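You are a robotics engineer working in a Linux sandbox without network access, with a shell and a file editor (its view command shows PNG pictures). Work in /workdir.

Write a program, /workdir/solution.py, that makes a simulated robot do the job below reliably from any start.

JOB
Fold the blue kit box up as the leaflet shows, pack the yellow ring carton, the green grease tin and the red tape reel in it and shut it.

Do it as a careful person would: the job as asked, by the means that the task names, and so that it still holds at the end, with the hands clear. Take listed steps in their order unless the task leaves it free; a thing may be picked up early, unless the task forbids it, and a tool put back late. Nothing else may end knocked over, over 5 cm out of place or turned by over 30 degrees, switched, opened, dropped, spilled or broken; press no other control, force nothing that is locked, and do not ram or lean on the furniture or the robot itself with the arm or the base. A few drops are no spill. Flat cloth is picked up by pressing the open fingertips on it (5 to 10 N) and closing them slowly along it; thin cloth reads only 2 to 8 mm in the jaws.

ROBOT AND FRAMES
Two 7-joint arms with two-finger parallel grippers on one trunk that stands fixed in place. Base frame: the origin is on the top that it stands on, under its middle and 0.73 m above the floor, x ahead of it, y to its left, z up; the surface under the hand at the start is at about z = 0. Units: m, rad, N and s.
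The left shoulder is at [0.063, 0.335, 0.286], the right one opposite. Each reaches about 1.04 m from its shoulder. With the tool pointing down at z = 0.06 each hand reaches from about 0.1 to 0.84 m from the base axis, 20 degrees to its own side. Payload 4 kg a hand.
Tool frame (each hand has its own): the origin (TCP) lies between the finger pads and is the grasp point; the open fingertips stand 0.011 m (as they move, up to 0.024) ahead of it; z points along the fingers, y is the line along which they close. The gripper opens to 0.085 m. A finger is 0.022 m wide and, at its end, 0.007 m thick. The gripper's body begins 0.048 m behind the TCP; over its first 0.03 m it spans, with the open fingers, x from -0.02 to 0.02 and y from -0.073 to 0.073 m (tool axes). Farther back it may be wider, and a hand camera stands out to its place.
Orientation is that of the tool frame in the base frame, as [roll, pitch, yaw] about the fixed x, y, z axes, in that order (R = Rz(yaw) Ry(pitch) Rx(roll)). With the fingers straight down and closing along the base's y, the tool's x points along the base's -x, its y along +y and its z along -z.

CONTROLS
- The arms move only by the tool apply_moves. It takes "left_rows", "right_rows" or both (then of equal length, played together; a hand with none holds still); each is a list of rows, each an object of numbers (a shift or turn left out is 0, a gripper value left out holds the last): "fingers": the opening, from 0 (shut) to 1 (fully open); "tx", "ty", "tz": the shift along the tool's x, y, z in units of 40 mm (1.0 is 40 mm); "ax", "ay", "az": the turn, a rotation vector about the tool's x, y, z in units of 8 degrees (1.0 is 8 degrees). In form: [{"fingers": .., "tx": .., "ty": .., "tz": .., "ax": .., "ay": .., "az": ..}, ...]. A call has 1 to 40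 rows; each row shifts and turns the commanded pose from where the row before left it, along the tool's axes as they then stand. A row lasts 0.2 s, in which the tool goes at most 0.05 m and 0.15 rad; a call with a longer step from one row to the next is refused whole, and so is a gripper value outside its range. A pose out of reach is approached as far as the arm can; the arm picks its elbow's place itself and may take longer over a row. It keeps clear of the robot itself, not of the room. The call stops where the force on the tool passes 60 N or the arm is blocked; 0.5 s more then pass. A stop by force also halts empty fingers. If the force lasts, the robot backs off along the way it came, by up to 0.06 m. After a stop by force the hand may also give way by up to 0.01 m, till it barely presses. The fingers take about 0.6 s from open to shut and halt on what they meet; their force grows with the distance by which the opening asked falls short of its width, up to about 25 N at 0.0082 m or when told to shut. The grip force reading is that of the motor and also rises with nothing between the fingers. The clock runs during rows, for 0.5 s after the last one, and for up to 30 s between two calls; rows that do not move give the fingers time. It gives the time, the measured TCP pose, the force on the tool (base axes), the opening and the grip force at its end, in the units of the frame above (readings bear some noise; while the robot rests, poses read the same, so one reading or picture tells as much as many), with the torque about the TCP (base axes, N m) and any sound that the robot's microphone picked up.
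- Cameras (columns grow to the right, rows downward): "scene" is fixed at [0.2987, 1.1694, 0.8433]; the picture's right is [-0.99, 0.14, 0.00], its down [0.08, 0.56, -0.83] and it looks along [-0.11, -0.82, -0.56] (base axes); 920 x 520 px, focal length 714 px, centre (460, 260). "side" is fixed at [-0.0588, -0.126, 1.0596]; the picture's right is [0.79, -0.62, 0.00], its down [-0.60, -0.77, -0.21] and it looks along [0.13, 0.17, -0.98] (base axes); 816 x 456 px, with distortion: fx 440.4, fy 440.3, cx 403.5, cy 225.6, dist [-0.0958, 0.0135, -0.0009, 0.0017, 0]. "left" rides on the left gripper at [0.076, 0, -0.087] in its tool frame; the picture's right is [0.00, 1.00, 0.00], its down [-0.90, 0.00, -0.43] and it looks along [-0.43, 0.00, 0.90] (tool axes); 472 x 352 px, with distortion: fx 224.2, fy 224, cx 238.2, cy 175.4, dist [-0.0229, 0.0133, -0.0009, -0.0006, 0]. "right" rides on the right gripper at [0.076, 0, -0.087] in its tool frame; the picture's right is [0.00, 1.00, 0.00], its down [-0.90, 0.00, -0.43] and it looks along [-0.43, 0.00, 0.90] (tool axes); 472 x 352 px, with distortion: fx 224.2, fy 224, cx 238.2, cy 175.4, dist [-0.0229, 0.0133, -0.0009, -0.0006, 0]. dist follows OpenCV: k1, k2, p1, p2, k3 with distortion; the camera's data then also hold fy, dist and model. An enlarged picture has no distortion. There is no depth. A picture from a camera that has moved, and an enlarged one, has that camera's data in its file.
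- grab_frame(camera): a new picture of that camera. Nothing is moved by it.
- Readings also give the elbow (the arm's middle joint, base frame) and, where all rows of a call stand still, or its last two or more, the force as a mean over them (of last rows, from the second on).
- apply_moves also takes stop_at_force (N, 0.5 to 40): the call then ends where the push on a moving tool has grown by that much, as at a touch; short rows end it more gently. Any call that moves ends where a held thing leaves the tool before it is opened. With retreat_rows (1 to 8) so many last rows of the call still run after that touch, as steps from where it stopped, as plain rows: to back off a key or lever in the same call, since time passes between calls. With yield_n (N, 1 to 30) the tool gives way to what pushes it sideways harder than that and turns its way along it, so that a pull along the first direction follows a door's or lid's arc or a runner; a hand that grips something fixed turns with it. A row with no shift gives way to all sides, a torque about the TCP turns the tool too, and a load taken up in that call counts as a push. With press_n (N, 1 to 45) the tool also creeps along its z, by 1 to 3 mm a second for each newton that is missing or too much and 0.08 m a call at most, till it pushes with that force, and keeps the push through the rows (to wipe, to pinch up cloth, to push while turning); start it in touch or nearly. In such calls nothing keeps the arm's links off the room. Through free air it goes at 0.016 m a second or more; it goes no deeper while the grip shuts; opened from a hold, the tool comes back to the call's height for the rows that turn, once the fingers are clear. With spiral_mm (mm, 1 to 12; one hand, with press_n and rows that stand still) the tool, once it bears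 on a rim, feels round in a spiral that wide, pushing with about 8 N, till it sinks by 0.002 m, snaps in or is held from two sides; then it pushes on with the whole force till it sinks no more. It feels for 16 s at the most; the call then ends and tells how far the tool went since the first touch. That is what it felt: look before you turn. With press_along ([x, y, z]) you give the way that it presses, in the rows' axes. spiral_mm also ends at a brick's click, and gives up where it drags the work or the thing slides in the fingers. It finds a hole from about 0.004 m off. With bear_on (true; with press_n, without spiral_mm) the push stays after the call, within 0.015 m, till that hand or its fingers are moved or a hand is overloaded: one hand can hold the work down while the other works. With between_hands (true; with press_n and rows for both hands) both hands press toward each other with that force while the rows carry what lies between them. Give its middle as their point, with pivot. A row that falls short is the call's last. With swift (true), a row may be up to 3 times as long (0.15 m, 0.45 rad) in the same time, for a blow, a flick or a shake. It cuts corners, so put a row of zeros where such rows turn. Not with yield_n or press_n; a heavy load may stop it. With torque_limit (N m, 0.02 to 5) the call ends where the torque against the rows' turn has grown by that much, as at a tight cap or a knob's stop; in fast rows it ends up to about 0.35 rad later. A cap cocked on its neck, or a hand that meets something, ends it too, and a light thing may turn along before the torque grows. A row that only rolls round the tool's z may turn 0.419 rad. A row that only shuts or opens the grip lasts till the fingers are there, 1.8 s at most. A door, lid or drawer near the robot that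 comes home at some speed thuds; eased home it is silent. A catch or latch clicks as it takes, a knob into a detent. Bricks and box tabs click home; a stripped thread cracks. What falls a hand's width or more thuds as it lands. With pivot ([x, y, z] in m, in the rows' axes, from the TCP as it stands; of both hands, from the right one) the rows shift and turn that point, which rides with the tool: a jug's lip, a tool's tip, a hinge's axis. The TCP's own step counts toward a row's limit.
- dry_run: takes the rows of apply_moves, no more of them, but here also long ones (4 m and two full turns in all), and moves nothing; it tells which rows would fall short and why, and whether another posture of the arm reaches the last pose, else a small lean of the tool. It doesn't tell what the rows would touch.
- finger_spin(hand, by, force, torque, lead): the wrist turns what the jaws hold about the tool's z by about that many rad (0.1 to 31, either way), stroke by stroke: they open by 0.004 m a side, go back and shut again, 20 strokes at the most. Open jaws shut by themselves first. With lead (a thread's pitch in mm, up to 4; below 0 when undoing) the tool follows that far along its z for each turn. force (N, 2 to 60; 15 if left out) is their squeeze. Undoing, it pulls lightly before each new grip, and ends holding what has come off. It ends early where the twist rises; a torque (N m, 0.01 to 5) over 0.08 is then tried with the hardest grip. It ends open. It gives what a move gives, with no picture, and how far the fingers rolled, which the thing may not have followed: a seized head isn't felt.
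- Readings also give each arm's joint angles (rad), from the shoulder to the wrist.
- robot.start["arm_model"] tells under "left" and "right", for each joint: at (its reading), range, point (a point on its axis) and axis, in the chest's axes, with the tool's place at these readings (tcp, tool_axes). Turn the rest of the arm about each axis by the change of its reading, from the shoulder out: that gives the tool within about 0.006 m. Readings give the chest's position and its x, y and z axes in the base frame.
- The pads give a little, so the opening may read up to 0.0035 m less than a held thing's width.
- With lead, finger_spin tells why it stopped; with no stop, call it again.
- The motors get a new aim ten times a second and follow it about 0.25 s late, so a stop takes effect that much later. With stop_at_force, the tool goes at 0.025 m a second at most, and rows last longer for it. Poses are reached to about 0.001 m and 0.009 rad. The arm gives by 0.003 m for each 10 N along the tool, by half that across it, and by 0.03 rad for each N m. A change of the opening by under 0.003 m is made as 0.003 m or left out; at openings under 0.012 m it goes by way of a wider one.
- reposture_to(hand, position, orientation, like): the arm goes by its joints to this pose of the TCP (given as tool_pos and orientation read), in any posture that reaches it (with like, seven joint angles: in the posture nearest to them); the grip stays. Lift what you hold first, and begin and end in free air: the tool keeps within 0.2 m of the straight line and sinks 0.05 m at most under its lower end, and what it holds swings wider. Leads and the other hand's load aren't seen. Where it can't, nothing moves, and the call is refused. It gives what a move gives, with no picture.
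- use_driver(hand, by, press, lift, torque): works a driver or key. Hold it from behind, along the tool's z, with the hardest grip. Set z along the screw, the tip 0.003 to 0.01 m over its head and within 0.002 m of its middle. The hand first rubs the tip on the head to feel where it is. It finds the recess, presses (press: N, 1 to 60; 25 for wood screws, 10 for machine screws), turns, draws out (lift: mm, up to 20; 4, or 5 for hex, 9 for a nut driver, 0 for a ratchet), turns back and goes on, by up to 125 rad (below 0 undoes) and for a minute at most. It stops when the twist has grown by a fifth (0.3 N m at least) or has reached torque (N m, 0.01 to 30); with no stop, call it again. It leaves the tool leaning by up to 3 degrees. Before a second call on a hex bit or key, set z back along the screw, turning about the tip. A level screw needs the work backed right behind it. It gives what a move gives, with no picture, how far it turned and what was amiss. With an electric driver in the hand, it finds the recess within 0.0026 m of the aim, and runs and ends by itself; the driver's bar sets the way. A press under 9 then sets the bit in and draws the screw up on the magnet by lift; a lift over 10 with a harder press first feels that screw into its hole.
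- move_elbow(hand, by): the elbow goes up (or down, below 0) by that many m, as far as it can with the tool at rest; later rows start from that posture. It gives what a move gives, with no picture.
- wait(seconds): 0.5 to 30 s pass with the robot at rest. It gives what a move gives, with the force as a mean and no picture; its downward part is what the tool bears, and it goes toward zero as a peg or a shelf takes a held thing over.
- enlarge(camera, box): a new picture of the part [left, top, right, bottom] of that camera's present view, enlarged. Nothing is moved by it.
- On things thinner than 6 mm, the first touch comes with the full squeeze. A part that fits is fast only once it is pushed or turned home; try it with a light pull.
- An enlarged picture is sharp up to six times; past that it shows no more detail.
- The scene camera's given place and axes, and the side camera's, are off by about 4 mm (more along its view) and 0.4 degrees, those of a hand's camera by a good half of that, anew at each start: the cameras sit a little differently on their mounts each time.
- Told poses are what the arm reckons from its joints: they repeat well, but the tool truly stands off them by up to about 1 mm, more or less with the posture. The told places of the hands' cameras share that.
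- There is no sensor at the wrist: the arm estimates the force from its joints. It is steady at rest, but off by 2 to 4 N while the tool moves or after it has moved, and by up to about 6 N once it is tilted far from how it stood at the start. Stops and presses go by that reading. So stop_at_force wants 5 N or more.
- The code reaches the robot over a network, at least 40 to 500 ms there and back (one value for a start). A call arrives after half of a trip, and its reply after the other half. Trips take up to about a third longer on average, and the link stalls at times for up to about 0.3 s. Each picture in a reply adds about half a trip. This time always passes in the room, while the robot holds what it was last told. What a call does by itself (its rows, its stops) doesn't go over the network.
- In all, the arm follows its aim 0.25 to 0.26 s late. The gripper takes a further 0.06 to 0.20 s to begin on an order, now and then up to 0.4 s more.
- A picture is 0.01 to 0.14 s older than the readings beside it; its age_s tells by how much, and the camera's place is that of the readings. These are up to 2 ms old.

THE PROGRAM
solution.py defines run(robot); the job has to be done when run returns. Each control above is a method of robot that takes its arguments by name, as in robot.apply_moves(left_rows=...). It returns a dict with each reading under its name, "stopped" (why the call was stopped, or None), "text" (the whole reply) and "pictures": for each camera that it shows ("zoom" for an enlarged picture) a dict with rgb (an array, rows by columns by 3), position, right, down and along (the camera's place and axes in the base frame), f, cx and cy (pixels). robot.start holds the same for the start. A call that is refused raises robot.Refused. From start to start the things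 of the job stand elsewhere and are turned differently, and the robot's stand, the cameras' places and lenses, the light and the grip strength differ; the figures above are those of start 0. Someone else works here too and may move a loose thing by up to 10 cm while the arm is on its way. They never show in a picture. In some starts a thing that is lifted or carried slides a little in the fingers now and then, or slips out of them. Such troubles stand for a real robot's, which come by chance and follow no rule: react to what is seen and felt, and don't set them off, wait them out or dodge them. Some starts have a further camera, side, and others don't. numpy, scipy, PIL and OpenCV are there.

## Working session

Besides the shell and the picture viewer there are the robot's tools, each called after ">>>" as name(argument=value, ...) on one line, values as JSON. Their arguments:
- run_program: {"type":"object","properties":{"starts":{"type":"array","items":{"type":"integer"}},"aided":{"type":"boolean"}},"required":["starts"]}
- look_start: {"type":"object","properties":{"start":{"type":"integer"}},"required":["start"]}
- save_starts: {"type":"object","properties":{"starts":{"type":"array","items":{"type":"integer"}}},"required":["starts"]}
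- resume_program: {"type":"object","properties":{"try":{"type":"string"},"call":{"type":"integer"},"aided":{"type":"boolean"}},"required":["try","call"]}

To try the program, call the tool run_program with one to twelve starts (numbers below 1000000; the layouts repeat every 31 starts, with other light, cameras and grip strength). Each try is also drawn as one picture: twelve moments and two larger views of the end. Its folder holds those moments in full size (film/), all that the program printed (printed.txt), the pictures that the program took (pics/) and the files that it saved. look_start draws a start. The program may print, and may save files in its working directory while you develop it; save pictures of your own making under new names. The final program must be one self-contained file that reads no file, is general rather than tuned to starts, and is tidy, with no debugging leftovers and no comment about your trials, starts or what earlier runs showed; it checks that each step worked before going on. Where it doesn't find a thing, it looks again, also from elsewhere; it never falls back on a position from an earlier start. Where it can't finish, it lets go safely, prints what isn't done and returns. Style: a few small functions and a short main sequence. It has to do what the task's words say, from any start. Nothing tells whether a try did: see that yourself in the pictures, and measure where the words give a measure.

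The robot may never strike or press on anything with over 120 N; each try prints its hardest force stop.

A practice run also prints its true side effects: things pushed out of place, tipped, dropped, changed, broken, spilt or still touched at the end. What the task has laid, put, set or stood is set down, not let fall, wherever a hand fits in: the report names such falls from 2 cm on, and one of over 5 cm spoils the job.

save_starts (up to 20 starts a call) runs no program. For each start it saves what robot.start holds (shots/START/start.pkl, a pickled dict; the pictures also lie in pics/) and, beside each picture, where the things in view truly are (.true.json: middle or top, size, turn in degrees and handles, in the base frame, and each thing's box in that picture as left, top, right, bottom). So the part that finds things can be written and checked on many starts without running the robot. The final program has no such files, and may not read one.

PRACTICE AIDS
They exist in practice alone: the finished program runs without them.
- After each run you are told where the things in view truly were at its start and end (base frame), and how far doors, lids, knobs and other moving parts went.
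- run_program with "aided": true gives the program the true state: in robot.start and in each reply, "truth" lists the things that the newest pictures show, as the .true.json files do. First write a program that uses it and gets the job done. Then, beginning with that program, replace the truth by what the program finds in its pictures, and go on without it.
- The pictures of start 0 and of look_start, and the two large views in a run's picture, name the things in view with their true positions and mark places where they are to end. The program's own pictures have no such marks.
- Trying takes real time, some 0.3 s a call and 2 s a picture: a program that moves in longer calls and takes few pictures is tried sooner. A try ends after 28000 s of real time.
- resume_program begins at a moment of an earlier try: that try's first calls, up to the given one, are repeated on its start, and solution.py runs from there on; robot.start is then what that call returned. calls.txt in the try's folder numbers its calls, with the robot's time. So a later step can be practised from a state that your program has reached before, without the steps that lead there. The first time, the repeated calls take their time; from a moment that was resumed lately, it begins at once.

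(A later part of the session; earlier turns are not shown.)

```bash
cd /workdir; cat src/c_motion.py
```

```text
# ---------------------------------------------------------------- moving the arms

FAST, ROW_TIME = 45, 0.2
Step = namedtuple("Step", "poses widths speed")


def blend(a, b, share):
    """The pose that lies this share of the way from a to b."""
    pose = shift(*(a[:3, 3] + share * (b[:3, 3] - a[:3, 3])))
    twist = Rotation.from_matrix(a[:3, :3].T @ b[:3, :3]).as_rotvec()
    pose[:3, :3] = a[:3, :3] @ Rotation.from_rotvec(share * twist).as_matrix()
    return pose


def apart(a, b):
    """Distance and angle between two poses."""
    return length(a[:3, 3] - b[:3, 3]), np.degrees(Rotation.from_matrix(a[:3, :3].T @ b[:3, :3]).magnitude())


class Arms:
    """The robot's two arms, with the poses and openings that they were last told."""

    def __init__(self, robot):
        self.robot, self.readings, self.clicks = robot, robot.start, 0
        self.pose = {side: self.measured(side) for side in HANDS}
        self.width = {side: min(self.opening(side), OPEN) for side in HANDS}

    def call(self, control, **arguments):
        reply = getattr(self.robot, control)(**arguments)
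        self.clicks += "".join(re.findall(r"heard: .*", reply["text"])).count("click")
        self.readings = {**self.readings, **reply}
        return reply

    def reading(self, side, name):
        return np.array(self.readings[f"{HANDS[side]}_{name}"])

    def opening(self, side):
        return 1000 * float(self.reading(side, "opening"))

    def measured(self, side):
        pose = shift(*1000 * self.reading(side, "tool_pos"))
        pose[:3, :3] = Rotation.from_euler("xyz", self.reading(side, "orientation")).as_matrix()
        return pose

    def balls(self, side):
        tool = self.measured(side)[None]
        middles, radii = arm_balls(tool, self.opening(side), side, joints(tool, side))
        return middles[0], radii

    def rows_for(self, steps):
        """The steps cut up into rows short enough for their speed."""
        rows, poses, widths = [], self.pose, self.width
        for step in steps:
            ahead, wider = {**poses, **step.poses}, {**widths, **step.widths}
            spans = np.array([apart(poses[side], ahead[side]) for side in HANDS]) / (step.speed, 8)
            count = max(1, int(np.ceil(spans.max() - 1e-6)))
            rows += [Step({side: blend(poses[side], ahead[side], share) for side in HANDS},
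                          {side: widths[side] + share * (wider[side] - widths[side]) for side in HANDS},
                          step.speed) for share in np.arange(1, count + 1) / count]
            poses, widths = ahead, wider
        return rows

    def order(self, row, side):
        move = inverse(self.pose[side]) @ row.poses[side]
        twist = np.degrees(Rotation.from_matrix(move[:3, :3]).as_rotvec())
        order = dict(zip(("tx", "ty", "tz", "ax", "ay", "az"), np.r_[move[:3, 3] / 40, twist / 8].tolist()))
        order["fingers"] = float(np.clip(row.widths[side] / OPEN, 0, 1))
        self.pose[side], self.width[side] = row.poses[side], row.widths[side]
        return order

    def play(self, steps, carrying=False):
        """Go through the steps. Card that leaves the fingers counts only while carrying."""
        self.pose, self.width = dict(self.pose), dict(self.width)
        rows = self.rows_for(steps)
        while rows:
            orders = {name + "_rows": [self.order(row, side) for row in rows[:40]]
                      for side, name in HANDS.items()}
            stopped = self.call("apply_moves", **orders)["stopped"]
            if not stopped:
                rows = rows[40:]
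                continue
            self.pose = {side: self.measured(side) for side in HANDS}
            row = re.search(r"row (\d+)", stopped)
            if carrying or "left the tool" not in stopped:
                self.width = {side: self.opening(side) if self.width[side] > 12 else self.width[side]
                              for side in HANDS}
                raise Trouble(stopped)
            rows = self.rows_for(rows[int(row.group(1)) if row else 40:])

    def raise_elbow(self, side, pose):
        """Take up this pose, close to the present one, with the elbow straight up."""
        azimuth, stoop, bend, twist, nod, roll = np.radians(joints(pose, side)).tolist()
        try:
            self.call("reposture_to", hand=HANDS[side], position=(pose[:3, 3] / 1000).tolist(),
                      orientation=Rotation.from_matrix(pose[:3, :3]).as_euler("xyz").tolist(),
                      like=[-side * azimuth, stoop, 0.0, bend, side * twist, nod, side * roll])
            self.pose[side] = pose
        except self.robot.Refused:
            self.call("move_elbow", hand=HANDS[side], by=0.2)

    def settle(self):
        """In free air: make up for rows that fell short and for an elbow that has wandered."""
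        for side in HANDS:
            goal = self.pose[side]
            distance, angle = apart(goal, self.measured(side))
            if distance > 4 or angle > 2:
                self.call("wait", seconds=0.5)
                self.pose[side] = self.measured(side)
                self.play([Step({side: goal}, {}, FAST)])
            if length(1000 * self.reading(side, "elbow") - elbow_place(joints(goal, side), side)) > 45:
                self.raise_elbow(side, goal)

    def cruise(self, steps, carrying):
        """Go a long way through free air, in pieces, since the elbows wander as the arms move."""
        for piece in np.array_split(np.arange(len(steps)), len(steps) // 11 + 1):
            self.play([steps[i] for i in piece], carrying)
            self.settle()

    def get_ready(self):
        self.play([Step({side: shift(z=max(0, 320 - pose[2, 3])) @ pose
                         for side, pose in self.pose.items()}, {}, FAST)])
        for side in HANDS:
            angles = joints(self.pose[side], side)
            angles[5] = np.clip(side * np.degrees(self.reading(side, "joint angles")[6]), -130, 130)
            self.raise_elbow(side, tool_pose(angles, side))


# ---------------------------------------------------------------- what the robot knows

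TABLE_MIDDLE = 250, 0, 0


class World:
    """The arms, the room, the box (x, y, yaw and hinge angles) and the items, as last seen."""

    def __init__(self, robot):
        self.robot, self.arms = robot, Arms(robot)
        self.mounts = {camera: shift() for camera in robot.start["pictures"]}
        self.fixed_cameras = [camera for camera in self.mounts if camera not in HANDS.values()]
        self.box = np.r_[TABLE_MIDDLE, np.zeros(len(HINGES))]
        self.items, self.packed, self.tries = {}, [], Counter()
        self.room, self.worker, self.held, self.sought, self.idle_force = None, LEFT, None, None, None

    @property
    def frame(self):
        return place(*self.box[:3])

    @property
    def angles(self):
        return dict(zip(HINGES, self.box[3:]))

    def expect(self, angles, frame=None):
        self.box = with_angles(self.box, angles)
        if frame is not None:
            self.box[:3] = spot_of(frame)

    def put(self, name, pose):
        self.items[name] = spot_of(inverse(self.frame) @ pose if name in self.packed else pose)

    def item_pose(self, name):
        """An item's pose in the room. Packed items are kept in the box's frame."""
        pose = place(*self.items[name][:3])
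        return self.frame @ shift(z=CARD) @ pose if name in self.packed else pose

    def picture(self, camera, reply=None):
        reply = reply or self.arms.call("grab_frame", camera=camera)
        balls = tuple(map(np.concatenate, zip(*map(self.arms.balls, HANDS))))
        return Picture(camera, reply["pictures"][camera], self.mounts[camera], balls)

    def pictures(self, cameras=HANDS.values()):
        return [self.picture(camera) for camera in cameras]


# ---------------------------------------------------------------- planning

WORKER, HELPER = 1, -1
HOVER, NEAR, COMFORT, FREE_WAY = 75, 9, 15, None
Leg = namedtuple("Leg", "role blocks poses width speed pause", defaults=[ROW_TIME])
Job = namedtuple("Job", "name ranges legs taste held card", defaults=[None, None])
Job.__doc__ = """Work for one or both hands, with the ranges of what is free to choose about it.

legs(p) lists the moves in the box's frame, each with the blocks that it has to clear, and
between them the checks to make. taste(p) is the cost of straying from the easiest way, held
names an item that is moved, and card holds points through which the card swings."""
ELBOW_PLAY = np.r_[np.zeros(HAND_BALLS + 2), 10, 20, 30, 45, 35, 25, 15]


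def room_slack(world, tool, side, angles, balls):
    """What the joints, the room and the table top leave to spare."""
    middles, radii = balls
    return [joint_slack(tool, side, angles), (world.room.gap(middles) - radii - ELBOW_PLAY).min(-1) - 10,
            (middles[..., FINGER_BALLS:, 2] - radii[FINGER_BALLS:]).min(-1) - 10]


def tracks(legs):
    """For each role its poses, openings and blocks, and which of them holds at each moment."""
    legs = [leg for leg in legs if isinstance(leg, Leg)]
    roles = np.concatenate([[leg.role] * leg.poses.shape[1] for leg in legs])
    count = max(len(leg.poses) for leg in legs)
    result = {}
    for role in sorted(set(roles), reverse=True):
        own = [leg for leg in legs if leg.role == role]
        result[role] = SimpleNamespace(
            poses=np.concatenate([np.broadcast_to(leg.poses, (count, *leg.poses.shape[1:])) for leg in own], 1),
            widths=np.concatenate([np.broadcast_to(leg.width, leg.poses.shape[1]) for leg in own]),
            blocks=[leg.blocks for leg in own for _ in range(leg.poses.shape[1])],
            at=np.maximum(np.cumsum(roles == role) - 1, 0))
    return result


def key_moments(legs, count=9):
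    """A few moments that lie far apart and so stand for the whole job, and how many it has."""
    ends = np.hstack([apply(track.poses[0, track.at], np.array([(0, 0, 20), (0, 0, -200)])).reshape(-1, 6)
                      for track in tracks(legs).values()])
    moments = [0]
    for _ in range(count - 1):
        moments.append(length(ends[:, None] - ends[moments]).min(1).argmax())
    return sorted(set(moments)), len(ends)


def job_slack(world, job, p, moments=slice(None)):
    """What each candidate leaves to spare: in general, round each loose item, and its way there."""
    slack, way, balls = [], 0, []
    loose = {name: 999 for name in world.items if name not in world.packed and name != job.held}
    for role, track in tracks(job.legs(p)).items():
        side = p.side * role
        own, back = np.unique(track.at[moments], return_inverse=True)
        tool = p.frame @ track.poses[:, own]
        angles = joints(tool, side)
        middles, radii = arm_balls(tool, track.widths[own], side, angles)
        hand = middles[..., :HAND_BALLS, :], radii[:HAND_BALLS]
        in_box = apply(inverse(p.frame), hand[0])
        slack += [spare.min(-1) for spare in room_slack(world, tool, side, angles, (middles, radii))]
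        slack += [200 - np.ptp(angles[..., 5], axis=-1),
                  2 * np.min([gap_to_blocks(in_box[:, i], hand[1], track.blocks[k])
                              for i, k in enumerate(own)], 0) - 2]
        for name in loose:
            gap = gap_to_blocks(*hand, [item_block(name, world.item_pose(name))]).min(-1)
            loose[name] = np.minimum(loose[name], gap - 6)
        now = np.where(side > 0, *(joints(world.arms.pose[s], s) for s in HANDS))
        way = way + abs(angles[:, 0] - now).max(-1)
        balls.append((middles[:, back], radii))
    if len(balls) == 2:
        slack.append(gap_between(*balls).min(-1) - 4)
    if job.card is not None:
        card = apply(p.frame[:, 0], job.card)
        slack.append(world.room.gap(card).min(-1) - 6 + 0 * way)
        for name in loose:
            loose[name] = np.minimum(loose[name], gap_to_blocks(card, 0, [item_block(name, world.item_pose(name))]) - 3)
    return slack, loose, way


def box_way(world, p, shares):
    """Frames of the box on its way from where it is to the place in p."""
    x, y, yaw = world.box[:3]
    bow = 4 * shares * (1 - shares)
    return place(x + shares * p.dx + bow * p.bow_x, y + shares * p.dy + bow * p.bow_y, yaw + shares * p.dyaw)


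def way_slack(world, p):
    """What the box leaves to spare on its way: in general, and round each loose item."""
    outline = box_points(world.angles, 60)
    points = apply(box_way(world, p, np.linspace(0, 1, 7)), outline)
    slack = []
    for gap in (world.room.floor_gap(points).min(-1) - 5,
                world.room.gap(points[..., outline[:, 2] > 8, :]).min(-1, initial=99) - 10):
        slack += [gap[:, -1], (gap - np.minimum(gap[:, :1] - 20, 0)).min(-1) + 5]
    loose = {}
    for name in set(world.items) - set(world.packed):
        gap = gap_to_blocks(points * (1, 1, 0), 0, [item_block(name, world.item_pose(name))]) - 20
        loose[name] = (gap[:, 1:] - np.minimum(gap[:, :1], 0)).min(-1) + 3
    return slack, loose


def judge(world, job, p, moments=slice(None)):
    """Cost and least slack of each candidate, and the slack round each loose item."""
    moving = hasattr(p, "dx")
    p.frame = box_way(world, p, 1.0) if moving else world.frame[None, None]
    slack, loose, way = job_slack(world, job, p, moments)
    cost = np.ravel(job.taste(p)) + 0.012 * way
    if moving:
        more, swept = way_slack(world, p)
        slack += more
        loose = {name: np.minimum(gap, loose.get(name, 999)) for name, gap in swept.items()}
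        cost = cost + np.ravel(0.01 * np.hypot(p.dx, p.dy) + 0.03 * abs(p.dyaw)
                               + 0.03 * np.hypot(p.bow_x, p.bow_y))
    slack = np.array(slack)
    cost = cost + (4 * np.maximum(-slack, 0) + 0.3 * np.maximum(COMFORT - slack, 0)).sum(0)
    for gap in loose.values():
        cost = cost + 20 * (gap < 0) + 0.3 * np.clip(10 - gap, 0, 60)
    return cost, slack.min(0), loose


def plan(world, job, moving=False, effort=1):
    """The best way to do a job, where the box is or at a better place; None if there is none.

    The search looks at a few moments only, and takes in more where its result fails at them."""
    ranges = {"side": [LEFT, RIGHT], **job.ranges}
    if moving:
        ranges.update(dx=(-300, 300), dy=(-350, 350), dyaw=(-70, 70), bow_x=(-80, 80), bow_y=(-80, 80))
    typical = one(SimpleNamespace(**{name: max(values) for name, values in ranges.items()}))
    typical.frame = world.frame
    (moments, count), guess = key_moments(job.legs(typical)), None
    for _ in range(4):
        best, cost = search(lambda p: judge(world, job, p, moments)[0], ranges,
                            islands=16 * effort, rounds=18 + 6 * effort, guess=guess)
        choice, guess = one(best), vars(best)
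        (choice.cost,), (choice.slack,), loose = judge(world, job, choice)
        if choice.cost < cost + 4 or cost > 60:
            break
        moments.append(max(range(count), key=lambda moment: judge(world, job, choice, [*moments, moment])[0]))
    choice.in_the_way = [name for name, gap in loose.items() if gap < 0]
    return choice if choice.slack > -2 else None


def route(world, goals, widths):
    """Steps that take the hands to their goals clear of everything; None if none are found."""
    arms = world.arms
    ends = {side: (joints(arms.pose[side], side), joints(goals.get(side, arms.pose[side]), side))
            for side in HANDS}
    blocks = [Block(block.into @ inverse(world.frame), *block[1:]) for block in standing(world.angles)]
    blocks += [item_block(name, world.item_pose(name)) for name in world.items if name != world.held]
    blocks.append(Block(shift(), np.array([2000, 2000, CARD]), 0))
    reach = {"pace": (-1, 1), **{f"{name} {bow} {joint}": (-size, size) for name in HANDS.values()
                                 for bow in (1, 2) for joint, size in enumerate((50, 40, 40, 30, 40, 60))}}

    def way(p, side, shares):
        start, end = ends[side]
        bows = [np.stack([getattr(p, f"{HANDS[side]} {bow} {j}") for j in range(6)], -1) for bow in (1, 2)]
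        s, paced = shares[:, None], (shares + side * p.pace * shares * (1 - shares))[..., None]
        return start + paced * (end - start) + 6.75 * s * (1 - s) * ((1 - s) * bows[0] + s * bows[1])

    def shortfall(p, shares):
        slack, balls = [], []
        for side in HANDS:
            angles = way(p, side, shares)
            tool = tool_pose(angles, side)
            balls.append(arm_balls(tool, max(arms.width[side], widths.get(side, 0)), side, angles))
            load = 22 * (bool(world.held) and side == world.worker) * (np.arange(HAND_BALLS) < 4)
            slack += room_slack(world, tool, side, angles, balls[-1])
            slack[-3] = slack[-3] + 20
            slack.append(gap_to_blocks(balls[-1][0][..., :HAND_BALLS, :], balls[-1][1][:HAND_BALLS] + load, blocks))
        slack = np.array(slack + [gap_between(*balls)])
        wanted = np.minimum(slack[..., :1] + 100 * shares, slack[..., -1:] + 100 * (1 - shares))
        least = np.minimum(np.minimum(slack[..., :1], slack[..., -1:]) - 3, 8)
        return np.maximum(np.minimum(wanted, 22) - slack, 0).max(-1).sum(0), (least - slack).max((0, 2))

    def cost(p):
        uneasy, short = shortfall(p, np.linspace(0, 1, 17))
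        if world.held:
            heights = tool_pose(way(p, world.worker, np.linspace(0, 1, 9)), world.worker)[..., 2, 3]
            uneasy += 0.15 * np.maximum(heights - 130, 0).mean(-1)
        return uneasy + 5 * np.maximum(short, 0) + 0.03 * sum(abs(v[:, 0]) for v in vars(p).values())

    straight = dict.fromkeys(reach, 0.0)
    choice = one(SimpleNamespace(**straight))
    for effort in (4, 8, 16, None):
        if cost(choice)[0] < 3 or effort != 4 and shortfall(choice, np.linspace(0, 1, 60))[1][0] <= 1:
            break
        if not effort:
            return None
        choice = one(search(cost, reach, effort, rounds=14 + effort, size=32, guess=straight)[0])
    fine = np.linspace(0, 1, 121)
    poses = {side: tool_pose(way(choice, side, fine)[0], side) for side in HANDS}
    rows = np.cumsum([0] + [1e-6 + max(np.max(np.divide(apart(*poses[side][i:i + 2]), (FAST - 4, 7.2)))
                                       for side in HANDS) for i in range(len(fine) - 1)])
    shares = np.interp(np.linspace(0, rows[-1], int(rows[-1]) + 2)[1:], rows, fine)
    poses = {side: tool_pose(way(choice, side, shares)[0], side) for side in HANDS}
    return [Step({side: poses[side][i] for side in HANDS}, widths, FAST) for i in range(len(shares))]


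def travel(world, goals, widths):
    """Go to the goals, if need be after standing back."""
    goals = {**world.arms.pose, **goals}
    for _ in range(4):
        steps = route(world, goals, widths)
        if steps:
            return world.arms.cruise(steps, bool(world.held))
        stand_back(world)
    raise Trouble("no free way for the arms")


def stand_back(world):
    """Take the hands to places where they are high and well apart."""
    job = view_job(world, lambda tools: sum(0.1 * tool[:, 2, 3] + 0.05 * np.minimum(side * tool[:, 1, 3], 330)
                                            - 20 * tool[:, 2, 2] for side, tool in tools.items()))
    choice = plan(world, job)
    steps = choice and route(world, starts(world, job, choice)[0], {})
    world.arms.cruise(steps or [], bool(world.held))


def free_hand(p, role):
    """A hand anywhere above the table, by the values of FREE_HAND."""
    x, y, z, yaw, lean, sway = (getattr(p, f"{name}{role}") for name in FREE_HAND)
    return inverse(p.frame) @ shift(x, y, z) @ turn(Z, yaw) @ aim(0, lean, sway)


FREE_HAND = {"x": (-100, 750), "y": (-750, 750), "z": (90, 380), "yaw": (-200, 200),
             "lean": (-45, 30), "sway": (-25, 25)}


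def free_ranges(*roles):
    return {f"{name}{role}": span for role in roles for name, span in FREE_HAND.items()}


def in_view(tool, points, reach):
    """How well, from 0 to 1, the hand's camera sees each point above its fingers."""
    x, y, z = np.moveaxis(apply(inverse(tool @ HAND_CAMERA), points), -1, 0)
    outside = np.max([abs(x) - 0.9 * z, y - 0.2 * z, -y - 0.68 * z, length(np.stack([x, y, z], -1)) - reach], 0)
    return 1 / (1 + np.maximum(outside, 0) / 40)


def view_job(world, worth):
    """Both hands go where their cameras see most; worth rates their poses in the room."""
    blocks = [Block(into, half + 25, 0) for into, half, _ in standing(world.angles)]
    return Job("look round", {"side": [LEFT], **free_ranges(WORKER, HELPER)},
               lambda p: [Leg(role, blocks, free_hand(p, role), OPEN, FAST) for role in (WORKER, HELPER)],
               lambda p: -worth({role: (p.frame @ free_hand(p, role))[:, 0] for role in (LEFT, RIGHT)}))


def starts(world, job, choice):
    """The poses and openings with which the hands begin a job."""
    hands = {int(choice.side[0, 0]) * role: track for role, track in tracks(job.legs(choice)).items()}
    return ({side: world.frame @ track.poses[0, 0] for side, track in hands.items()},
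            {side: track.widths[0] for side, track in hands.items()})


def look_from(world, worth):
    job = view_job(world, worth)
    choice = plan(world, job)
    if choice:
        with suppress(Trouble):
            travel(world, *starts(world, job, choice))
    return world.pictures()


def find_blank(world, seen):
    """Find the flat blank, and by it how the hand cameras really sit. Tells whether that is sure."""
    guess = rough_place(seen, np.r_[TABLE_MIDDLE, world.box[3:]], 550, 200)
    flipped = spot_of(place(*guess[:3]) @ shift(y=138) @ turn(Z, 180))
    close = [picture for picture in seen if picture.camera in HANDS.values()]
    fit = max((fit_box(close, rough_place(seen, np.r_[spot, guess[3:]], 50, 15)) for spot in (guess[:3], flipped)),
              key=lambda fit: fit.share)
    world.box[:3] = fit.values[:3] if fit.share > 0.3 else guess[:3]
    if len(close) < 8:
        return False
    values, mounts = fit_borders(close, world.box, np.r_[20, 20, 5, np.full(len(HINGES), 0.01)], list(HANDS.values()))
    sure = agreement(close, values)[1].sum() > max(0.7 * len(agreement(close, values)[1]), 300)
    if sure:
        world.box, world.mounts = values, {**world.mounts, **mounts}
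    return sure


def survey_worth(world, tools, earlier, hints, blank_reach):
    """The worth of the hands' poses for seeing unknown table, these hints and the blank from new sides."""
    def best_view(points, reach):
        return np.max([in_view(tool, points, reach) for tool in tools.values()], 0)

    cells = world.room.unknown(world.frame[:3, 3], 600 if blank_reach else 1000)
    views = sum(in_view(tool, cells, 750) == 1 for poses in earlier for tool in poses.values())
    value = (best_view(cells, 750) * 0.5 ** (1 + 2 * views)).sum(-1) + 25 * best_view(hints, 330).sum(-1)
    outline = apply(world.frame, box_points(world.angles, 90))
    for side, tool in tools.items():
        value += 40 * bool(blank_reach) * in_view(tool, outline, blank_reach).mean(-1)
        value -= 12 * sum(tool[:, :2, 0] @ poses[side][:2, 0] for poses in earlier)
    return value + 0.1 * np.minimum(tools[LEFT][:, 1, 3] - tools[RIGHT][:, 1, 3], 300)


def survey(world):
    """Look round until the table is mapped and the blank and the items are found."""
    seen = fresh = [world.picture(camera, world.robot.start) for camera in world.mounts]
    world.arms.get_ready()
    doubts, earlier, sure = dict.fromkeys(ITEMS, np.inf), [], False
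    for count in range(12):
        for name in ITEMS:
            for sighting in sightings(fresh, name)[:1]:
                if sighting.doubt < doubts[name]:
                    world.items[name], doubts[name] = sighting[:3], sighting.doubt
        sure = sure or find_blank(world, seen[-16:])
        world.room = Room(seen, world.frame, world.items.values())
        if sure and max(doubts.values()) < 8:
            break
        hints = np.reshape([(*world.items[name][:2], 0) for name in world.items if doubts[name] > 8], (-1, 3))
        fresh = look_from(world, partial(survey_worth, world, earlier=earlier, hints=hints,
                                         blank_reach=0 if sure else 450 - 40 * (count % 3)))
        fresh += world.pictures(world.fixed_cameras)
        seen, earlier = seen + fresh, earlier + [dict(world.arms.pose)]
    missing = ["kit box"] * (not sure) + [name for name in ITEMS if name not in world.items]
    if missing:
        raise Trouble("could not find the " + ", the ".join(missing))
```

```bash
cd /workdir; cat src/d_jobs.py
```

```text
# ---------------------------------------------------------------- folding

OUTER, INNER = 1, -1
LID_LENGTH, WALL_LENGTH = 153.1, 39


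def swept(world, *states):
    """Blocks for the box as it is, and as it will be with its hinges in each of these states."""
    blocks = standing(world.angles)
    for state in states:
        blocks += standing({**world.angles, **state}, set(PANELS) - set(carried_by(state)))
    return blocks


def swing_points(world, name, angles):
    """Points through which a panel and all on it pass, off the table, at these angles of its hinge."""
    points = np.vstack([box_points({**world.angles, name: angle}, 40, carried_by([name])) for angle in angles])
    return points[points[:, 2] > 5]


def pointing(p, name):
    """A hand's direction by its yaw, its lean toward its camera and its sway across that."""
    return turn(Z, getattr(p, name + "_yaw")) @ aim(0, getattr(p, name + "_lean"), getattr(p, name + "_sway"))


def pointing_ranges(name, lean, sway):
    return {name + "_yaw": (-200, 200), name + "_lean": (-lean, lean), name + "_sway": (-sway, sway)}


def shut_fingers(x, y, z, direction):
    """The pose with the shut fingertips over x and y, and their lowest corner at z."""
    rise = PAD_HALF_WIDTH * abs(direction[..., 2, 0]) + PAD_THICKNESS * abs(direction[..., 2, 1])
    return shift(x, y, z + rise) @ direction @ shift(z=-tip(0))


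def stroke(p, hinge, blocks, speed, points, width, tilt, pad=OUTER, pause=ROW_TIME, inward=0, sink=0, roll=None, twist=0):
    """The worker straddles a hinge, and the end of one pad's face follows (outward, up) points."""
    x, z, width, tilt = np.broadcast_arrays(*np.transpose(points), width, tilt)
    roll = p.roll if roll is None else roll
    poses = (place(*hinge) @ shift(x - inward + PAD_HALF_WIDTH * abs(sin(twist)), p.along,
                                   z - sink + PAD_HALF_WIDTH * abs(sin(roll)))
             @ turn(Z, twist) @ aim(90 * p.camera, tilt, roll) @ shift(0, -pad * p.camera * width / 2, -tip(width)))
    return Leg(WORKER, blocks, poses, width, speed, pause)


def stroke_ranges(along, roll):
    return {"camera": [-1, 1], "along": (-along, along), "roll": (-roll, roll)}


PEEL_RANGES = {"rock": [-1, 1], "squeeze": [6], "sink": [1.8]}
PEEL = SimpleNamespace(force=14, rock=11, lead=9, trail=5, ramp=13, hold=32)


def peel(p, hinge, blocks, size, radius, width):
    """Get a pad under the edge of a flat panel, and bend the panel up a little.

    One corner of the pad lifts the edge by friction while the pad rocks onto its other corner,
    which is then turned in below the edge."""
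    go = partial(stroke, p, hinge, blocks, width=width, tilt=4.5, roll=0, twist=-PEEL.lead * p.rock)
    a = np.arange(10, 36, 5)
    return [go(FAST, [(size + NEAR, HOVER)]), go(30, [(size + NEAR, NEAR)]), partial(catch_edge, hinge=hinge, choice=p),
            go(5, np.c_[size - np.array([0, 0.5, 1, 1.5, 2]), (0.5, 1, 2, 3, 3)], inward=p.squeeze, sink=p.sink,
               roll=PEEL.rock * p.rock * np.array([0.35, 0.7, 1, 1, 1]),
               twist=p.rock * np.array([-PEEL.lead] * 3 + [-1, PEEL.trail])),
            go(5, np.c_[size - radius * (1 - cos(a)) - 3, radius * sin(a) - 2.5], inward=p.squeeze, sink=p.sink,
               tilt=np.interp(a, (5, 15), (6, PEEL.ramp)), twist=PEEL.trail * p.rock * np.interp(a, (20, 35), (1, 0)),
               roll=p.roll + (PEEL.rock * p.rock - p.roll) * np.interp(a, (15, 35), (1, 0))),
            partial(edge_is_held, hinge=hinge)]


def reach_out(p, role, poses):
    """How far from under its shoulder a hand is at these poses in the box's frame."""
    return length((p.frame @ poses - shoulder(p.side * role))[..., :2, 3])


def in_line(p, hinge):
    """The cost of pushing out of line with the hand that holds, and of a rolled hand."""
    offset = (p.hold_y - hinge[1]) * cos(hinge[2]) - (p.hold_x - hinge[0]) * sin(hinge[2]) - p.along
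    return (offset / 12) ** 2 + (p.roll / 7) ** 2 + (p.along / 40) ** 2


def held_down(name, spot, force, blocks, card, ranges, work, taste, outcome):
    """A job for the worker, during which the helper presses the card down within spot."""
    def legs(p):
        def helper(z, speed):
            return Leg(HELPER, blocks, shut_fingers(p.hold_x, p.hold_y, z, pointing(p, "hold")), 0, speed)

        hover, *rest = work(p)
        return [helper(HOVER, FAST), hover, partial(still_there, frame=p.frame), helper(NEAR, 30),
                partial(bear_down, role=HELPER, force=force), *rest, helper(10, 8), helper(HOVER, FAST),
                partial(observe, expected=outcome)]

    def weak_hold(p):
        far = np.maximum(reach_out(p, HELPER, shift(p.hold_x, p.hold_y)) - 600, 0)
        return (far / 100) ** 2 + (p.hold_lean / 25) ** 2 + (p.hold_sway / 11) ** 2

    return Job(name, {"hold_x": spot[0], "hold_y": spot[1], **pointing_ranges("hold", 30, 18), **ranges},
               legs, lambda p: taste(p) + weak_hold(p), card=card)


def flap_job(world, name):
    """Fold a side, a wing or the lid's flap. Card springs back, so it is bent well over."""
    hinge, angle, failures = PANELS[name].hinge, world.angles[name], world.tries[f"fold the {name}"]
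    size, along, spot = ((39, 45, ((-45, 45), (-65, 65))) if name in SIDES else
                         (30.5, 25, ((-40, 40), (150, 255))) if name in WINGS else
                         (30.4, 35, ((-55, 55), (165, 245))))
    eared = any(world.angles[ear] > 30 for ear in carried_by([name])[1:])
    top = 93 if name == "lid flap" else 99 if eared else 170
    creep = 3 + 2 * failures if top > 100 else 1
    blocks = standing(world.angles, but=carried_by([name]))

    def work(p):
        go = partial(stroke, p, hinge, blocks, width=45, tilt=5)
        if angle < 15:
            legs, a = peel(p, hinge, blocks, size, size, 45), np.arange(45, 91, 15)
        else:
            a = np.linspace(np.clip(angle - 25, 15, 60), 90, 6)
            x, z = size * cos(a[0]) + 9, max(0, size * sin(a[0]) - 9)
            legs = [go(FAST, [(x, HOVER)]), go(25, [(x, z + 10)]), go(8, [(x, z)])]
        legs.append(go(8, np.c_[size * cos(a) - 2, np.maximum(size * sin(a) - 10, 0)],
                       inward=0.7 * p.squeeze * np.interp(a, (45, 90), (1, 0))))
        a, radius = np.linspace(90, top, 2 + (top - 90) // 10), size - 9
        arc = np.c_[radius * cos(a) - 2 * sin(a), 1.5 + radius * sin(a) + 2 * cos(a)]
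        widths = np.interp(a, (97, 132), (45, 22))
        return legs + [go(6, arc[1:], width=widths[1:]), partial(note_give, choice=p),
                       go(6, arc[-1:], width=widths[-1], sink=p.sink, pause=creep),
                       go(15, [*arc[-2::-2], (14, radius), (14, 45)], width=widths[-1]),
                       go(FAST, [(14, HOVER)], width=widths[-1])]

    return held_down(f"fold the {name}", spot, PEEL.hold,
                     swept(world, {name: 90}, {name: (90 + top) / 2}, {name: top}),
                     swing_points(world, name, np.arange(max(angle, 12), 91, 25)),
                     {**stroke_ranges(along, 18), **PEEL_RANGES}, work, partial(in_line, hinge=hinge),
                     {name: 89 if name in SIDES else 95 if name in WINGS else 48,
                      **{ear: world.angles[ear] if eared else -15 for ear in carried_by([name])[1:]}})


def ear_job(world, name):
    """Shut fingers sweep an ear round into the box, then set its side upright again."""
    side = PANELS[name].parent
    sx, sy = np.sign(PANELS[name].hinge[:2])
    blocks = standing(world.angles, but=[name, side])

    def work(p):
        direction = pointing(p, "push")

        def against(speed, x, y, z, nx, ny, gap):
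            """The fingers stand this gap off upright card that faces (nx, ny) at x and y."""
            across = [direction[..., 0, i] * nx + direction[..., 1, i] * ny for i in (X, Y, Z)]
            reach = (CARD / 2 + gap + PAD_HALF_WIDTH * abs(across[X]) + 10 * abs(across[Y])
                     + np.maximum(across[Z], 0) * np.maximum(WALL_LENGTH - z, 0))
            poses = shift(x + reach * nx, y + reach * ny, z) @ direction @ shift(z=-tip(0))
            return Leg(WORKER, blocks, poses, 0, speed)

        def ear(speed, a, z=10, gap=0):
            a = np.array(a)
            return against(speed, sx * (82 - 34 * sin(a)), sy * (78.3 + 34 * cos(a)), np.array(z),
                           sx * cos(a), sy * sin(a), gap)

        def wall(speed, z, gap):
            return against(speed, sx * 81.5, sy * 50, np.array(z), sx, 0, np.array(gap))

        return [ear(FAST, -60, HOVER, 14), ear(FAST, -60, gap=14), ear(12, range(-60, 91, 15)),
                ear(12, np.linspace(100, 168, 7))._replace(pause=2), ear(15, 168, (10, 45, 58), 12),
                wall(FAST, (58, 28), 18), wall(8, 28, -4.5)._replace(pause=1), wall(15, 28, 14), wall(FAST, HOVER, 14)]

    def taste(p):
        """Fingers that lean over the ear push at its top, and so press its tip into the card below."""
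        over = np.maximum(pointing(p, "push")[..., :2, 2] * (6 * sx, 10 * sy), 0)
        return ((p.push_lean / 10) ** 2 + (p.push_sway / 8) ** 2 + length(over) ** 2
                + (np.hypot(p.hold_x, p.hold_y) / 60) ** 2)

    return held_down(f"fold the {name}", ((-55, 55), (-50, 50)), 28, swept(world, {name: 90}, {name: 140}),
                     swing_points(world, name, (30, 60)), pointing_ranges("push", 20, 15), work, taste, {name: 86, side: 88})


def front_job(world):
    """Raise the front wall, roll it over the ears and pinch it until its tabs click home."""
    hinge = PANELS["front wall"].hinge
    blocks = standing(world.angles, but=ROLLED + EARS)
    wall, top, inner = (world.angles[name] for name in ROLLED)

    def work(p):
        outside = partial(stroke, p, hinge, blocks, width=60, tilt=4)
        inside = partial(outside, pad=INNER)
        curl = [*peel(p, hinge, blocks, 82, 43, 60),
                outside(8, [(68, 26), (62, 34), (52.5, 44), (42, 53)], inward=p.squeeze * np.array([0.5, 0.3, 0.1, 0])),
                outside(10, [(25, 63), (7, 68), (-10, 67), (-25, 63)], width=(60, 50, 40, 30)),
                outside(8, [(-30, 58), (-32, 50), (-33, 42)], width=30, pause=1),
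                outside(20, [(-22, 60), (0, 72), (30, 70), (56, 64)], width=(30, 40, 55, 60), pause=0),
                outside(25, [(56, 92)])]
        tip_in = [inside(FAST, [(58, 92), (58, 56)], width=0),
                  inside(10, [(32, 58), (11, 61), (-5, 60), (-15, 54), (-21, 46), (-22, 41.5)], width=0,
                         tilt=(4, 4, 0, -5, -10, -12)),
                  partial(note_give, choice=p),
                  inside(6, [(-22, 41.5)] * 5 + [(-24, 41.5), (-28, 41)], width=(0, 0, 8, 16, 26, 34, 38),
                         tilt=[-12] * 6 + [0], sink=p.sink)]
        a = np.linspace(np.clip(wall - 15, 10, 45), 90, 7)
        arc = np.c_[WALL_LENGTH * cos(a) - 1, np.maximum(WALL_LENGTH * sin(a) - 9, 0)]
        straddle = [outside(FAST, [(arc[0, 0] + 16, 92)]), outside(25, [arc[0] + (16, 10)]),
                    outside(8, [arc[0] + (16, 0), *arc]), outside(6, [(-1, 37)] * 4, width=(60, 50, 40, 30), tilt=17)]
        legs = straddle if top + inner > 82 else tip_in if wall + top + inner > 60 else curl + tip_in
        legs += [inside(4, [(x, z)], width=width, tilt=tilt, sink=share * p.sink) for x, z, width, tilt, share in (
            (-30, 39, 35, 8, 1), (-30, 36, 33, 8, 1), (-29, 29, 31, 4, 0.7), (-25, 24, 26, 2, 0.4),
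            (-27, 15, 28, 0, 0), (-26, 8, 27, 0, 0), (-20, 9, 21, 0, 0), (-15, 12, 16, 0, 0))]
        legs += [inside(4, [(-8, z)] * 2, width=9, tilt=tilt)._replace(width=0)
                 for z, tilt in ((12, 0), (9, 8), (7, -8), (6, 4), (6, -8), (6, 4), (6, -8), (9, 0))]
        inside = partial(inside, tilt=0)
        return legs + [inside(6, [(-15, 15)] * 2, width=22), inside(30, [(-15, 62)], width=22),
                       inside(8, [(-6, 62), (-6, WALL_HEIGHT + NEAR - CARD)], width=0),
                       partial(bear_down, role=WORKER, force=30), inside(20, [(-6, HOVER + 15)], width=0)]

    return held_down("fold the front wall", ((-55, 55), (-10, 70)), 30, standing(world.angles),
                     swing_points(world, "front wall", (8, 25, 50)), {**stroke_ranges(10, 15), **PEEL_RANGES}, work,
                     partial(in_line, hinge=hinge), dict.fromkeys(ROLLED, 90))


def lift_job(world):
    """Swing the lid up by its flap, so that it stays off the table for a finger to get behind it."""
    hinge = PANELS["back wall"].hinge
    blocks = standing(world.angles, but=carried_by(["back wall"]))

    def work(p):
        def swing(speed, a, tilt, width, out=0, back=0):
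            a, radius = np.array(a), LID_LENGTH + WALL_LENGTH
            poses = (place(*hinge) @ shift(radius * cos(a) + out, p.along, CARD / 2 + radius * sin(a))
                     @ aim(90 * p.camera, -np.array(tilt), p.roll) @ shift(z=-32 - np.array(back)))
            return Leg(WORKER, blocks, poses, width, speed)

        low = world.angles["back wall"] + 0.8 * world.angles["lid"]
        up = np.linspace(low, 85, 18)[1:]
        return [swing(FAST, low, 0, 50, 10, HOVER - 10), swing(FAST, low, 0, 50, 10, 20), swing(8, low, 0, 50, 10),
                swing(8, [low] * 4, 0, np.array([35, 20, 3, 0]), np.array([7, 4, 0, 0])), swing(8, low, 0, 0),
                swing(25, up, (up - low) * 21 / (85 - low), 0), swing(35, (75, 60, 45, 30), 21, 0),
                swing(8, (30, 30), 21, 50), swing(FAST, 30, 21, 50, back=60)._replace(pause=1.5)]

    return held_down("raise the lid", ((-50, 50), (-50, 30)), 22,
                     swept(world, {"back wall": 45}, {"back wall": 85, "lid flap": 30}),
                     swing_points(world, "back wall", (3, 15, 30, 50, 70, 85)), stroke_ranges(35, 15), work,
                     lambda p: 0.3 * in_line(p, hinge) + (p.roll / 10) ** 2, {"back wall": 25, "lid": 3})


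def close_job(world):
    """The worker tips the lid over from behind; the helper steadies the box and tucks the flap in."""
    hinge = PANELS["back wall"].hinge
    wall, lid, flap = (world.angles[name] for name in ("back wall", "lid", "lid flap"))
    now, tipped = standing(world.angles), standing({**world.angles, "back wall": 90, "lid": 50})

    def way(angle):
        return np.stack([cos(angle), sin(angle)], -1)

    def legs(p):
        def edge(role, speed, points, lean, blocks=()):
            """The shut fingertips' edge that faces the lid follows (backward, up) points."""
            along, roll, flip = (getattr(p, f"{name}{role}") for name in ("along", "roll", "flip"))
            x, z = np.transpose(points)
            poses = (place(*hinge) @ shift(x, along, z) @ aim(90 - 90 * role, role * np.array(lean), roll)
                     @ shift(PAD_HALF_WIDTH) @ turn(Z, flip) @ shift(z=-tip(0)))
            return Leg(role, blocks, poses, 0, speed)

        def behind_lid(walls, lids, lean=25, gap=0):
            slope = np.add(walls, lids)
            corner = (0, CARD / 2) + WALL_LENGTH * way(walls) + 154.5 * way(slope) + CARD / 2 * way(slope - 90)
            return corner - 20 * way(np.maximum(slope, 90 - lean)) + gap * way(-lean)

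        def on_flap(slopes, bends, radius=22, gap=0):
            slopes = np.minimum(slopes, max(180 - wall - lid, 12))
            ahead = 180 - slopes + np.maximum(bends, flap)
            return ((3, 40.3) + LID_LENGTH * way(180 - slopes) + radius * way(ahead)
                    + (CARD / 2 + gap) * way(ahead - 90))

        def on_front(depth):
            return (-157.4, 45.4) + depth * way(-65)

        push, steady = partial(edge, WORKER), partial(edge, HELPER)
        start, walls = behind_lid(wall, lid, gap=35), np.linspace(wall, 90, 13)
        bent = max(lid, 10)
        lids = np.interp(np.arange(13), (0, 5), (lid, bent))
        if wall + lid < 150:
            tip_over = [
                steady(FAST, [on_front(-50)], 25, now), push(FAST, [start + (0, 70)], 25, now),
                partial(still_there, frame=p.frame),
                steady(FAST, [on_front(-8)], 25), steady(4, [on_front(5)], 25),
                push(FAST, [start], 25), push(8, [behind_lid(wall, lid, gap=-2)], 25),
                push(20, behind_lid(walls[:6], lids[:6], gap=-2), 25),
                push(20, behind_lid(walls[6:], lids[6:]), 25),
                push(20, behind_lid(90, np.linspace(bent, max(bent, 50), 9)), 25),
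                steady(5, [on_front(-5)], 25), steady(FAST, [on_front(-35) - (30, 0)], 25, tipped),
                push(15, behind_lid(90, np.linspace(max(bent, 53), 62, 4), 28), 28),
                steady(FAST, [on_flap(28, 51, 60) + (0, 40), on_flap(28, 51, gap=15)], 28),
                steady(6, on_flap((28, 25, 22), 52), 28),
                push(FAST, [behind_lid(90, 62, 28) + 30 * way(62), (15, 100), (15, 25)], (28, 15, 15)),
                push(6, [(3, 25)], 15)]
        else:
            tip_over = [steady(FAST, [on_flap(28, 0, gap=20) + (-10, 50)], 28, now), push(FAST, [(20, 100)], 15, now),
                        partial(still_there, frame=p.frame), push(FAST, [(15, 25)], 15), push(6, [(3, 25)], 15),
                        steady(FAST, [on_flap(28, 0, gap=15)], 28), steady(6, on_flap((28, 25, 22), 52), 28)]
        return [*tip_over,
                steady(5, on_flap([20] + [18] * 7, (54, 58, 68, 78, 88, 98, 108, 117)), (24, 20, *[18] * 6)),
                steady(5, on_flap((15, 12, 9.5), (114, 111, 108)), (17, 16, 15)),
                steady(5, [on_flap(9.5, 108) + (-20, 4)], 15),
                steady(FAST, [on_flap(9.5, 108) + (-20, 40), (-116, 90)], (15, 10)),
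                *[leg for z in (60, 54, 48, 42.5) for leg in (steady(6, [(-116, z)], 10), gently)],
                steady(6, [(-116, 62)], 10),
                push(FAST, [(20, 25), (30, 110)], 15), steady(FAST, [(-140, 130)], 10),
                partial(observe, expected={"back wall": 88, "lid": 90, "lid flap": 90})]

    def taste(p):
        return sum((getattr(p, f"along{role}") / 20) ** 2 + (getattr(p, f"roll{role}") / 9) ** 2
                   for role in (WORKER, HELPER))

    return Job("shut the lid", {f"{name}{role}": span for role in (WORKER, HELPER) for name, span in (
        ("along", (-35, 35)), ("roll", (-20, 20)), ("flip", [0, 180]))}, legs, taste,
               card=swing_points(world, "back wall", (wall, 60, 90)))


# ---------------------------------------------------------------- moving the box and the items

SLOTS = {"ring carton": (0, 39), "grease tin": (-32, -22), "tape reel": (32, -22)}


def watching(p, points):
    """The cost of an idle helper that does not have these points of the box's frame in view."""
    return 4 * (1 - in_view(free_hand(p, HELPER)[:, 0], points, 420).mean(-1, keepdims=True))


def carry_job(world, target):
    """Slide the box along the way to the target, as far as the arm goes.

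    It is pinched by a raised side, or, while it lies flat, dragged by both fingertips."""
    raised = [np.sign(PANELS[name].hinge[0]) for name in SIDES if 70 < world.angles[name] < 105]
    frames = inverse(world.frame) @ box_way(world, target, np.linspace(0, 1, 4))[0]
    blocks = standing(world.angles)
    passing = [Block(into @ inverse(frame), half + 20, 0) for into, half, _ in blocks for frame in frames]
    wide, shut, high = (28, 0, 0) if raised else (70, 70, 3)

    def pressed(p, poses):
        """Flat card needs some 14 N, and an arm gives the more the farther out it reaches."""
        return poses if raised else shift(z=-np.maximum(2 + reach_out(p, WORKER, poses) ** 2 / 28000, 4.5)) @ poses

    def legs(p):
        if raised:
            slope = np.where(p.wall < 0, *(world.angles[name] for name in SIDES))
            grip = (place(81.5 * p.wall, 0, 90 - 90 * p.wall) @ shift(15 * cos(slope), p.along, 16)
                    @ aim(90 * p.camera, 90 - slope, p.roll) @ shift(z=-tip(0)))
        else:
            grip = (place(p.x, p.y, p.yaw) @ shift(z=CARD + PAD_HALF_WIDTH * abs(sin(p.roll))) @ aim(0, p.roll)
                    @ shift(z=-tip(wide)))
        way = inverse(p.frame) @ box_way(world, target, p.share * np.linspace(0, 1, 13))
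        near, above = shift(z=high) @ grip, shift(z=HOVER - 16 * bool(raised)) @ grip
        return [Leg(HELPER, passing, free_hand(p, HELPER), OPEN, FAST), Leg(WORKER, blocks, above, wide, FAST),
                partial(still_there, frame=p.frame), Leg(WORKER, (), near, wide, 25),
                Leg(WORKER, (), pressed(p, grip).repeat(3, 1), shut, 4),
                Leg(WORKER, (), pressed(p, way[:, 1:] @ grip), shut, 20),
                Leg(WORKER, (), (way[:, -1:] @ near).repeat(2, 1), wide, 25),
                Leg(WORKER, (), way[:, -1:] @ above, wide, FAST), partial(observe, moved_to=(p.frame @ way)[0, -1])]

    def taste(p):
        arrival = (inverse(p.frame) @ box_way(world, target, p.share))[:, 0]
        off_middle = p.along if raised else np.hypot(p.x, p.y - 40) / 2
        return (25 * (1 - p.share) + (p.roll / 10) ** 2 + (off_middle / 35) ** 2
                + watching(p, apply(arrival, box_points(world.angles, 200)[::6])))

    ranges = ({"wall": raised, **stroke_ranges(45, 20)} if raised else
              {"x": (-30, 30), "y": (-40, 220), "yaw": (-200, 200), "roll": (-25, 25)})
    return Job("move the box", {"share": (0.25, 1), **ranges, **free_ranges(HELPER)}, legs, taste)


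def item_job(world, name, title, ranges, goal, taste, packing):
    """Pick an item up and set it down at goal(p), a pose in the box's frame.

    In a tight spot the jaws may come askew to it, since it turns as they shut."""
    item = ITEMS[name]
    blocks = standing(world.angles) + [item_block(other, inverse(world.frame) @ world.item_pose(other))
                                       for other in world.packed]
    distant = [Block(into, half + 20, rounding) for into, half, rounding in blocks]
    skew = 0 if packing or item.round else 35
    wide, firm, loose = min(item.width + 30 + skew, OPEN), item.width - 7, item.width + 7
    in_hand = world.held and {"side": [world.worker],
                              "lean": [-np.degrees(np.arcsin(world.arms.pose[world.worker][2, 0]))]}

    def legs(p):
        grip = (shift(z=4 + PAD_HALF_WIDTH * abs(sin(p.lean))) @ turn(Z, p.grip_yaw) @ aim(0, p.lean)
                @ shift(z=-tip(item.width)))
        source, target = inverse(p.frame) @ world.item_pose(name) @ turn(Z, p.skew), goal(p)

        def at(pose, heights, width, speed):
            return Leg(WORKER, blocks, pose @ shift(z=np.array(heights)) @ grip, width, speed)

        pick = [at(source, HOVER, wide, FAST), partial(item_still_there, name=name), at(source, 22, wide, FAST),
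                at(source, 0, wide, 10), at(source, (0, 0, 0), firm, 10), partial(take_hold, name=name),
                at(source, (10, HOVER), firm, 25), partial(take_hold, name=name)]
        return [Leg(HELPER, distant, free_hand(p, HELPER), OPEN, FAST), *([] if in_hand else pick),
                at(target, HOVER, firm, FREE_WAY),
                partial(still_there, frame=p.frame), at(target, 12, firm, 20), at(target, -0.5, firm, 4),
                partial(put_down, name=name, pose=target[0, 0], packing=packing),
                at(target, (-0.5, -0.5), loose, 4), at(target, (20, HOVER), loose, 20),
                partial(item_in_place, name=name)]

    turning = (-200, 200) if item.round else [0, 180]
    ranges = {"grip_yaw": turning, "put_yaw": turning, "lean": (-40, 40), "skew": (-skew, skew), **ranges,
              **free_ranges(HELPER), **(in_hand or {})}
    return Job(title, ranges, legs, lambda p: taste(p) + (p.lean / 15) ** 2 + (p.skew / 10) ** 2
               + watching(p, lifted(INSIDE, CARD)), name)


def pack_job(world, name):
    others = [item_block(other, place(*world.items[other][:3])) for other in world.packed]
    slot = np.array(SLOTS[name])

    def goal(p):
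        return shift(z=CARD) @ place(p.x, p.y, p.put_yaw)

    def taste(p):
        rim = apply(goal(p), item_rim(name))
        spare = np.minimum(np.minimum(rim[..., :2] - INSIDE[0], INSIDE[1] - rim[..., :2]).min((-1, -2)),
                           gap_to_blocks(rim, 0, others) - 6)
        return 3 * np.maximum(-spare, 0) + (np.hypot(p.x - slot[0], p.y - slot[1]) / 5) ** 2 / (1 + 9 * len(others))

    return item_job(world, name, f"pack the {name}", {"x": (-45, 45), "y": (-40, 45)}, goal, taste, True)


def aside_job(world, name, frames):
    """Put an item down on bare table, well away from the box at each of these frames."""
    outline = apply(frames, box_points(world.angles, 60)).reshape(-1, 3)[:, :2]
    others = np.array([world.item_pose(other)[:2, 3] for other in world.items if other != name])

    def taste(p):
        spot = np.c_[p.x, p.y]
        near_box, near_item = (length(spot[:, None] - points).min(1) for points in (outline, others))
        elbow_room = world.room.gap(lifted(spot, 110))
        spare = np.min([world.room.floor_gap(lifted(spot, 0)) - 50, elbow_room - 60, near_box - 70, near_item - 90], 0)
        return (2 * np.maximum(-spare, 0) + 0.1 * np.maximum(130 - near_box, 0) + 0.1 * np.maximum(170 - elbow_room, 0)
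                + 0.01 * length(spot - frames[-1, :2, 3]))[:, None]

    return item_job(world, name, f"set the {name} aside", {"x": (-100, 750), "y": (-750, 750), "put_yaw": (-200, 200)},
                    lambda p: inverse(p.frame) @ place(p.x, p.y, p.put_yaw), taste, False)
```

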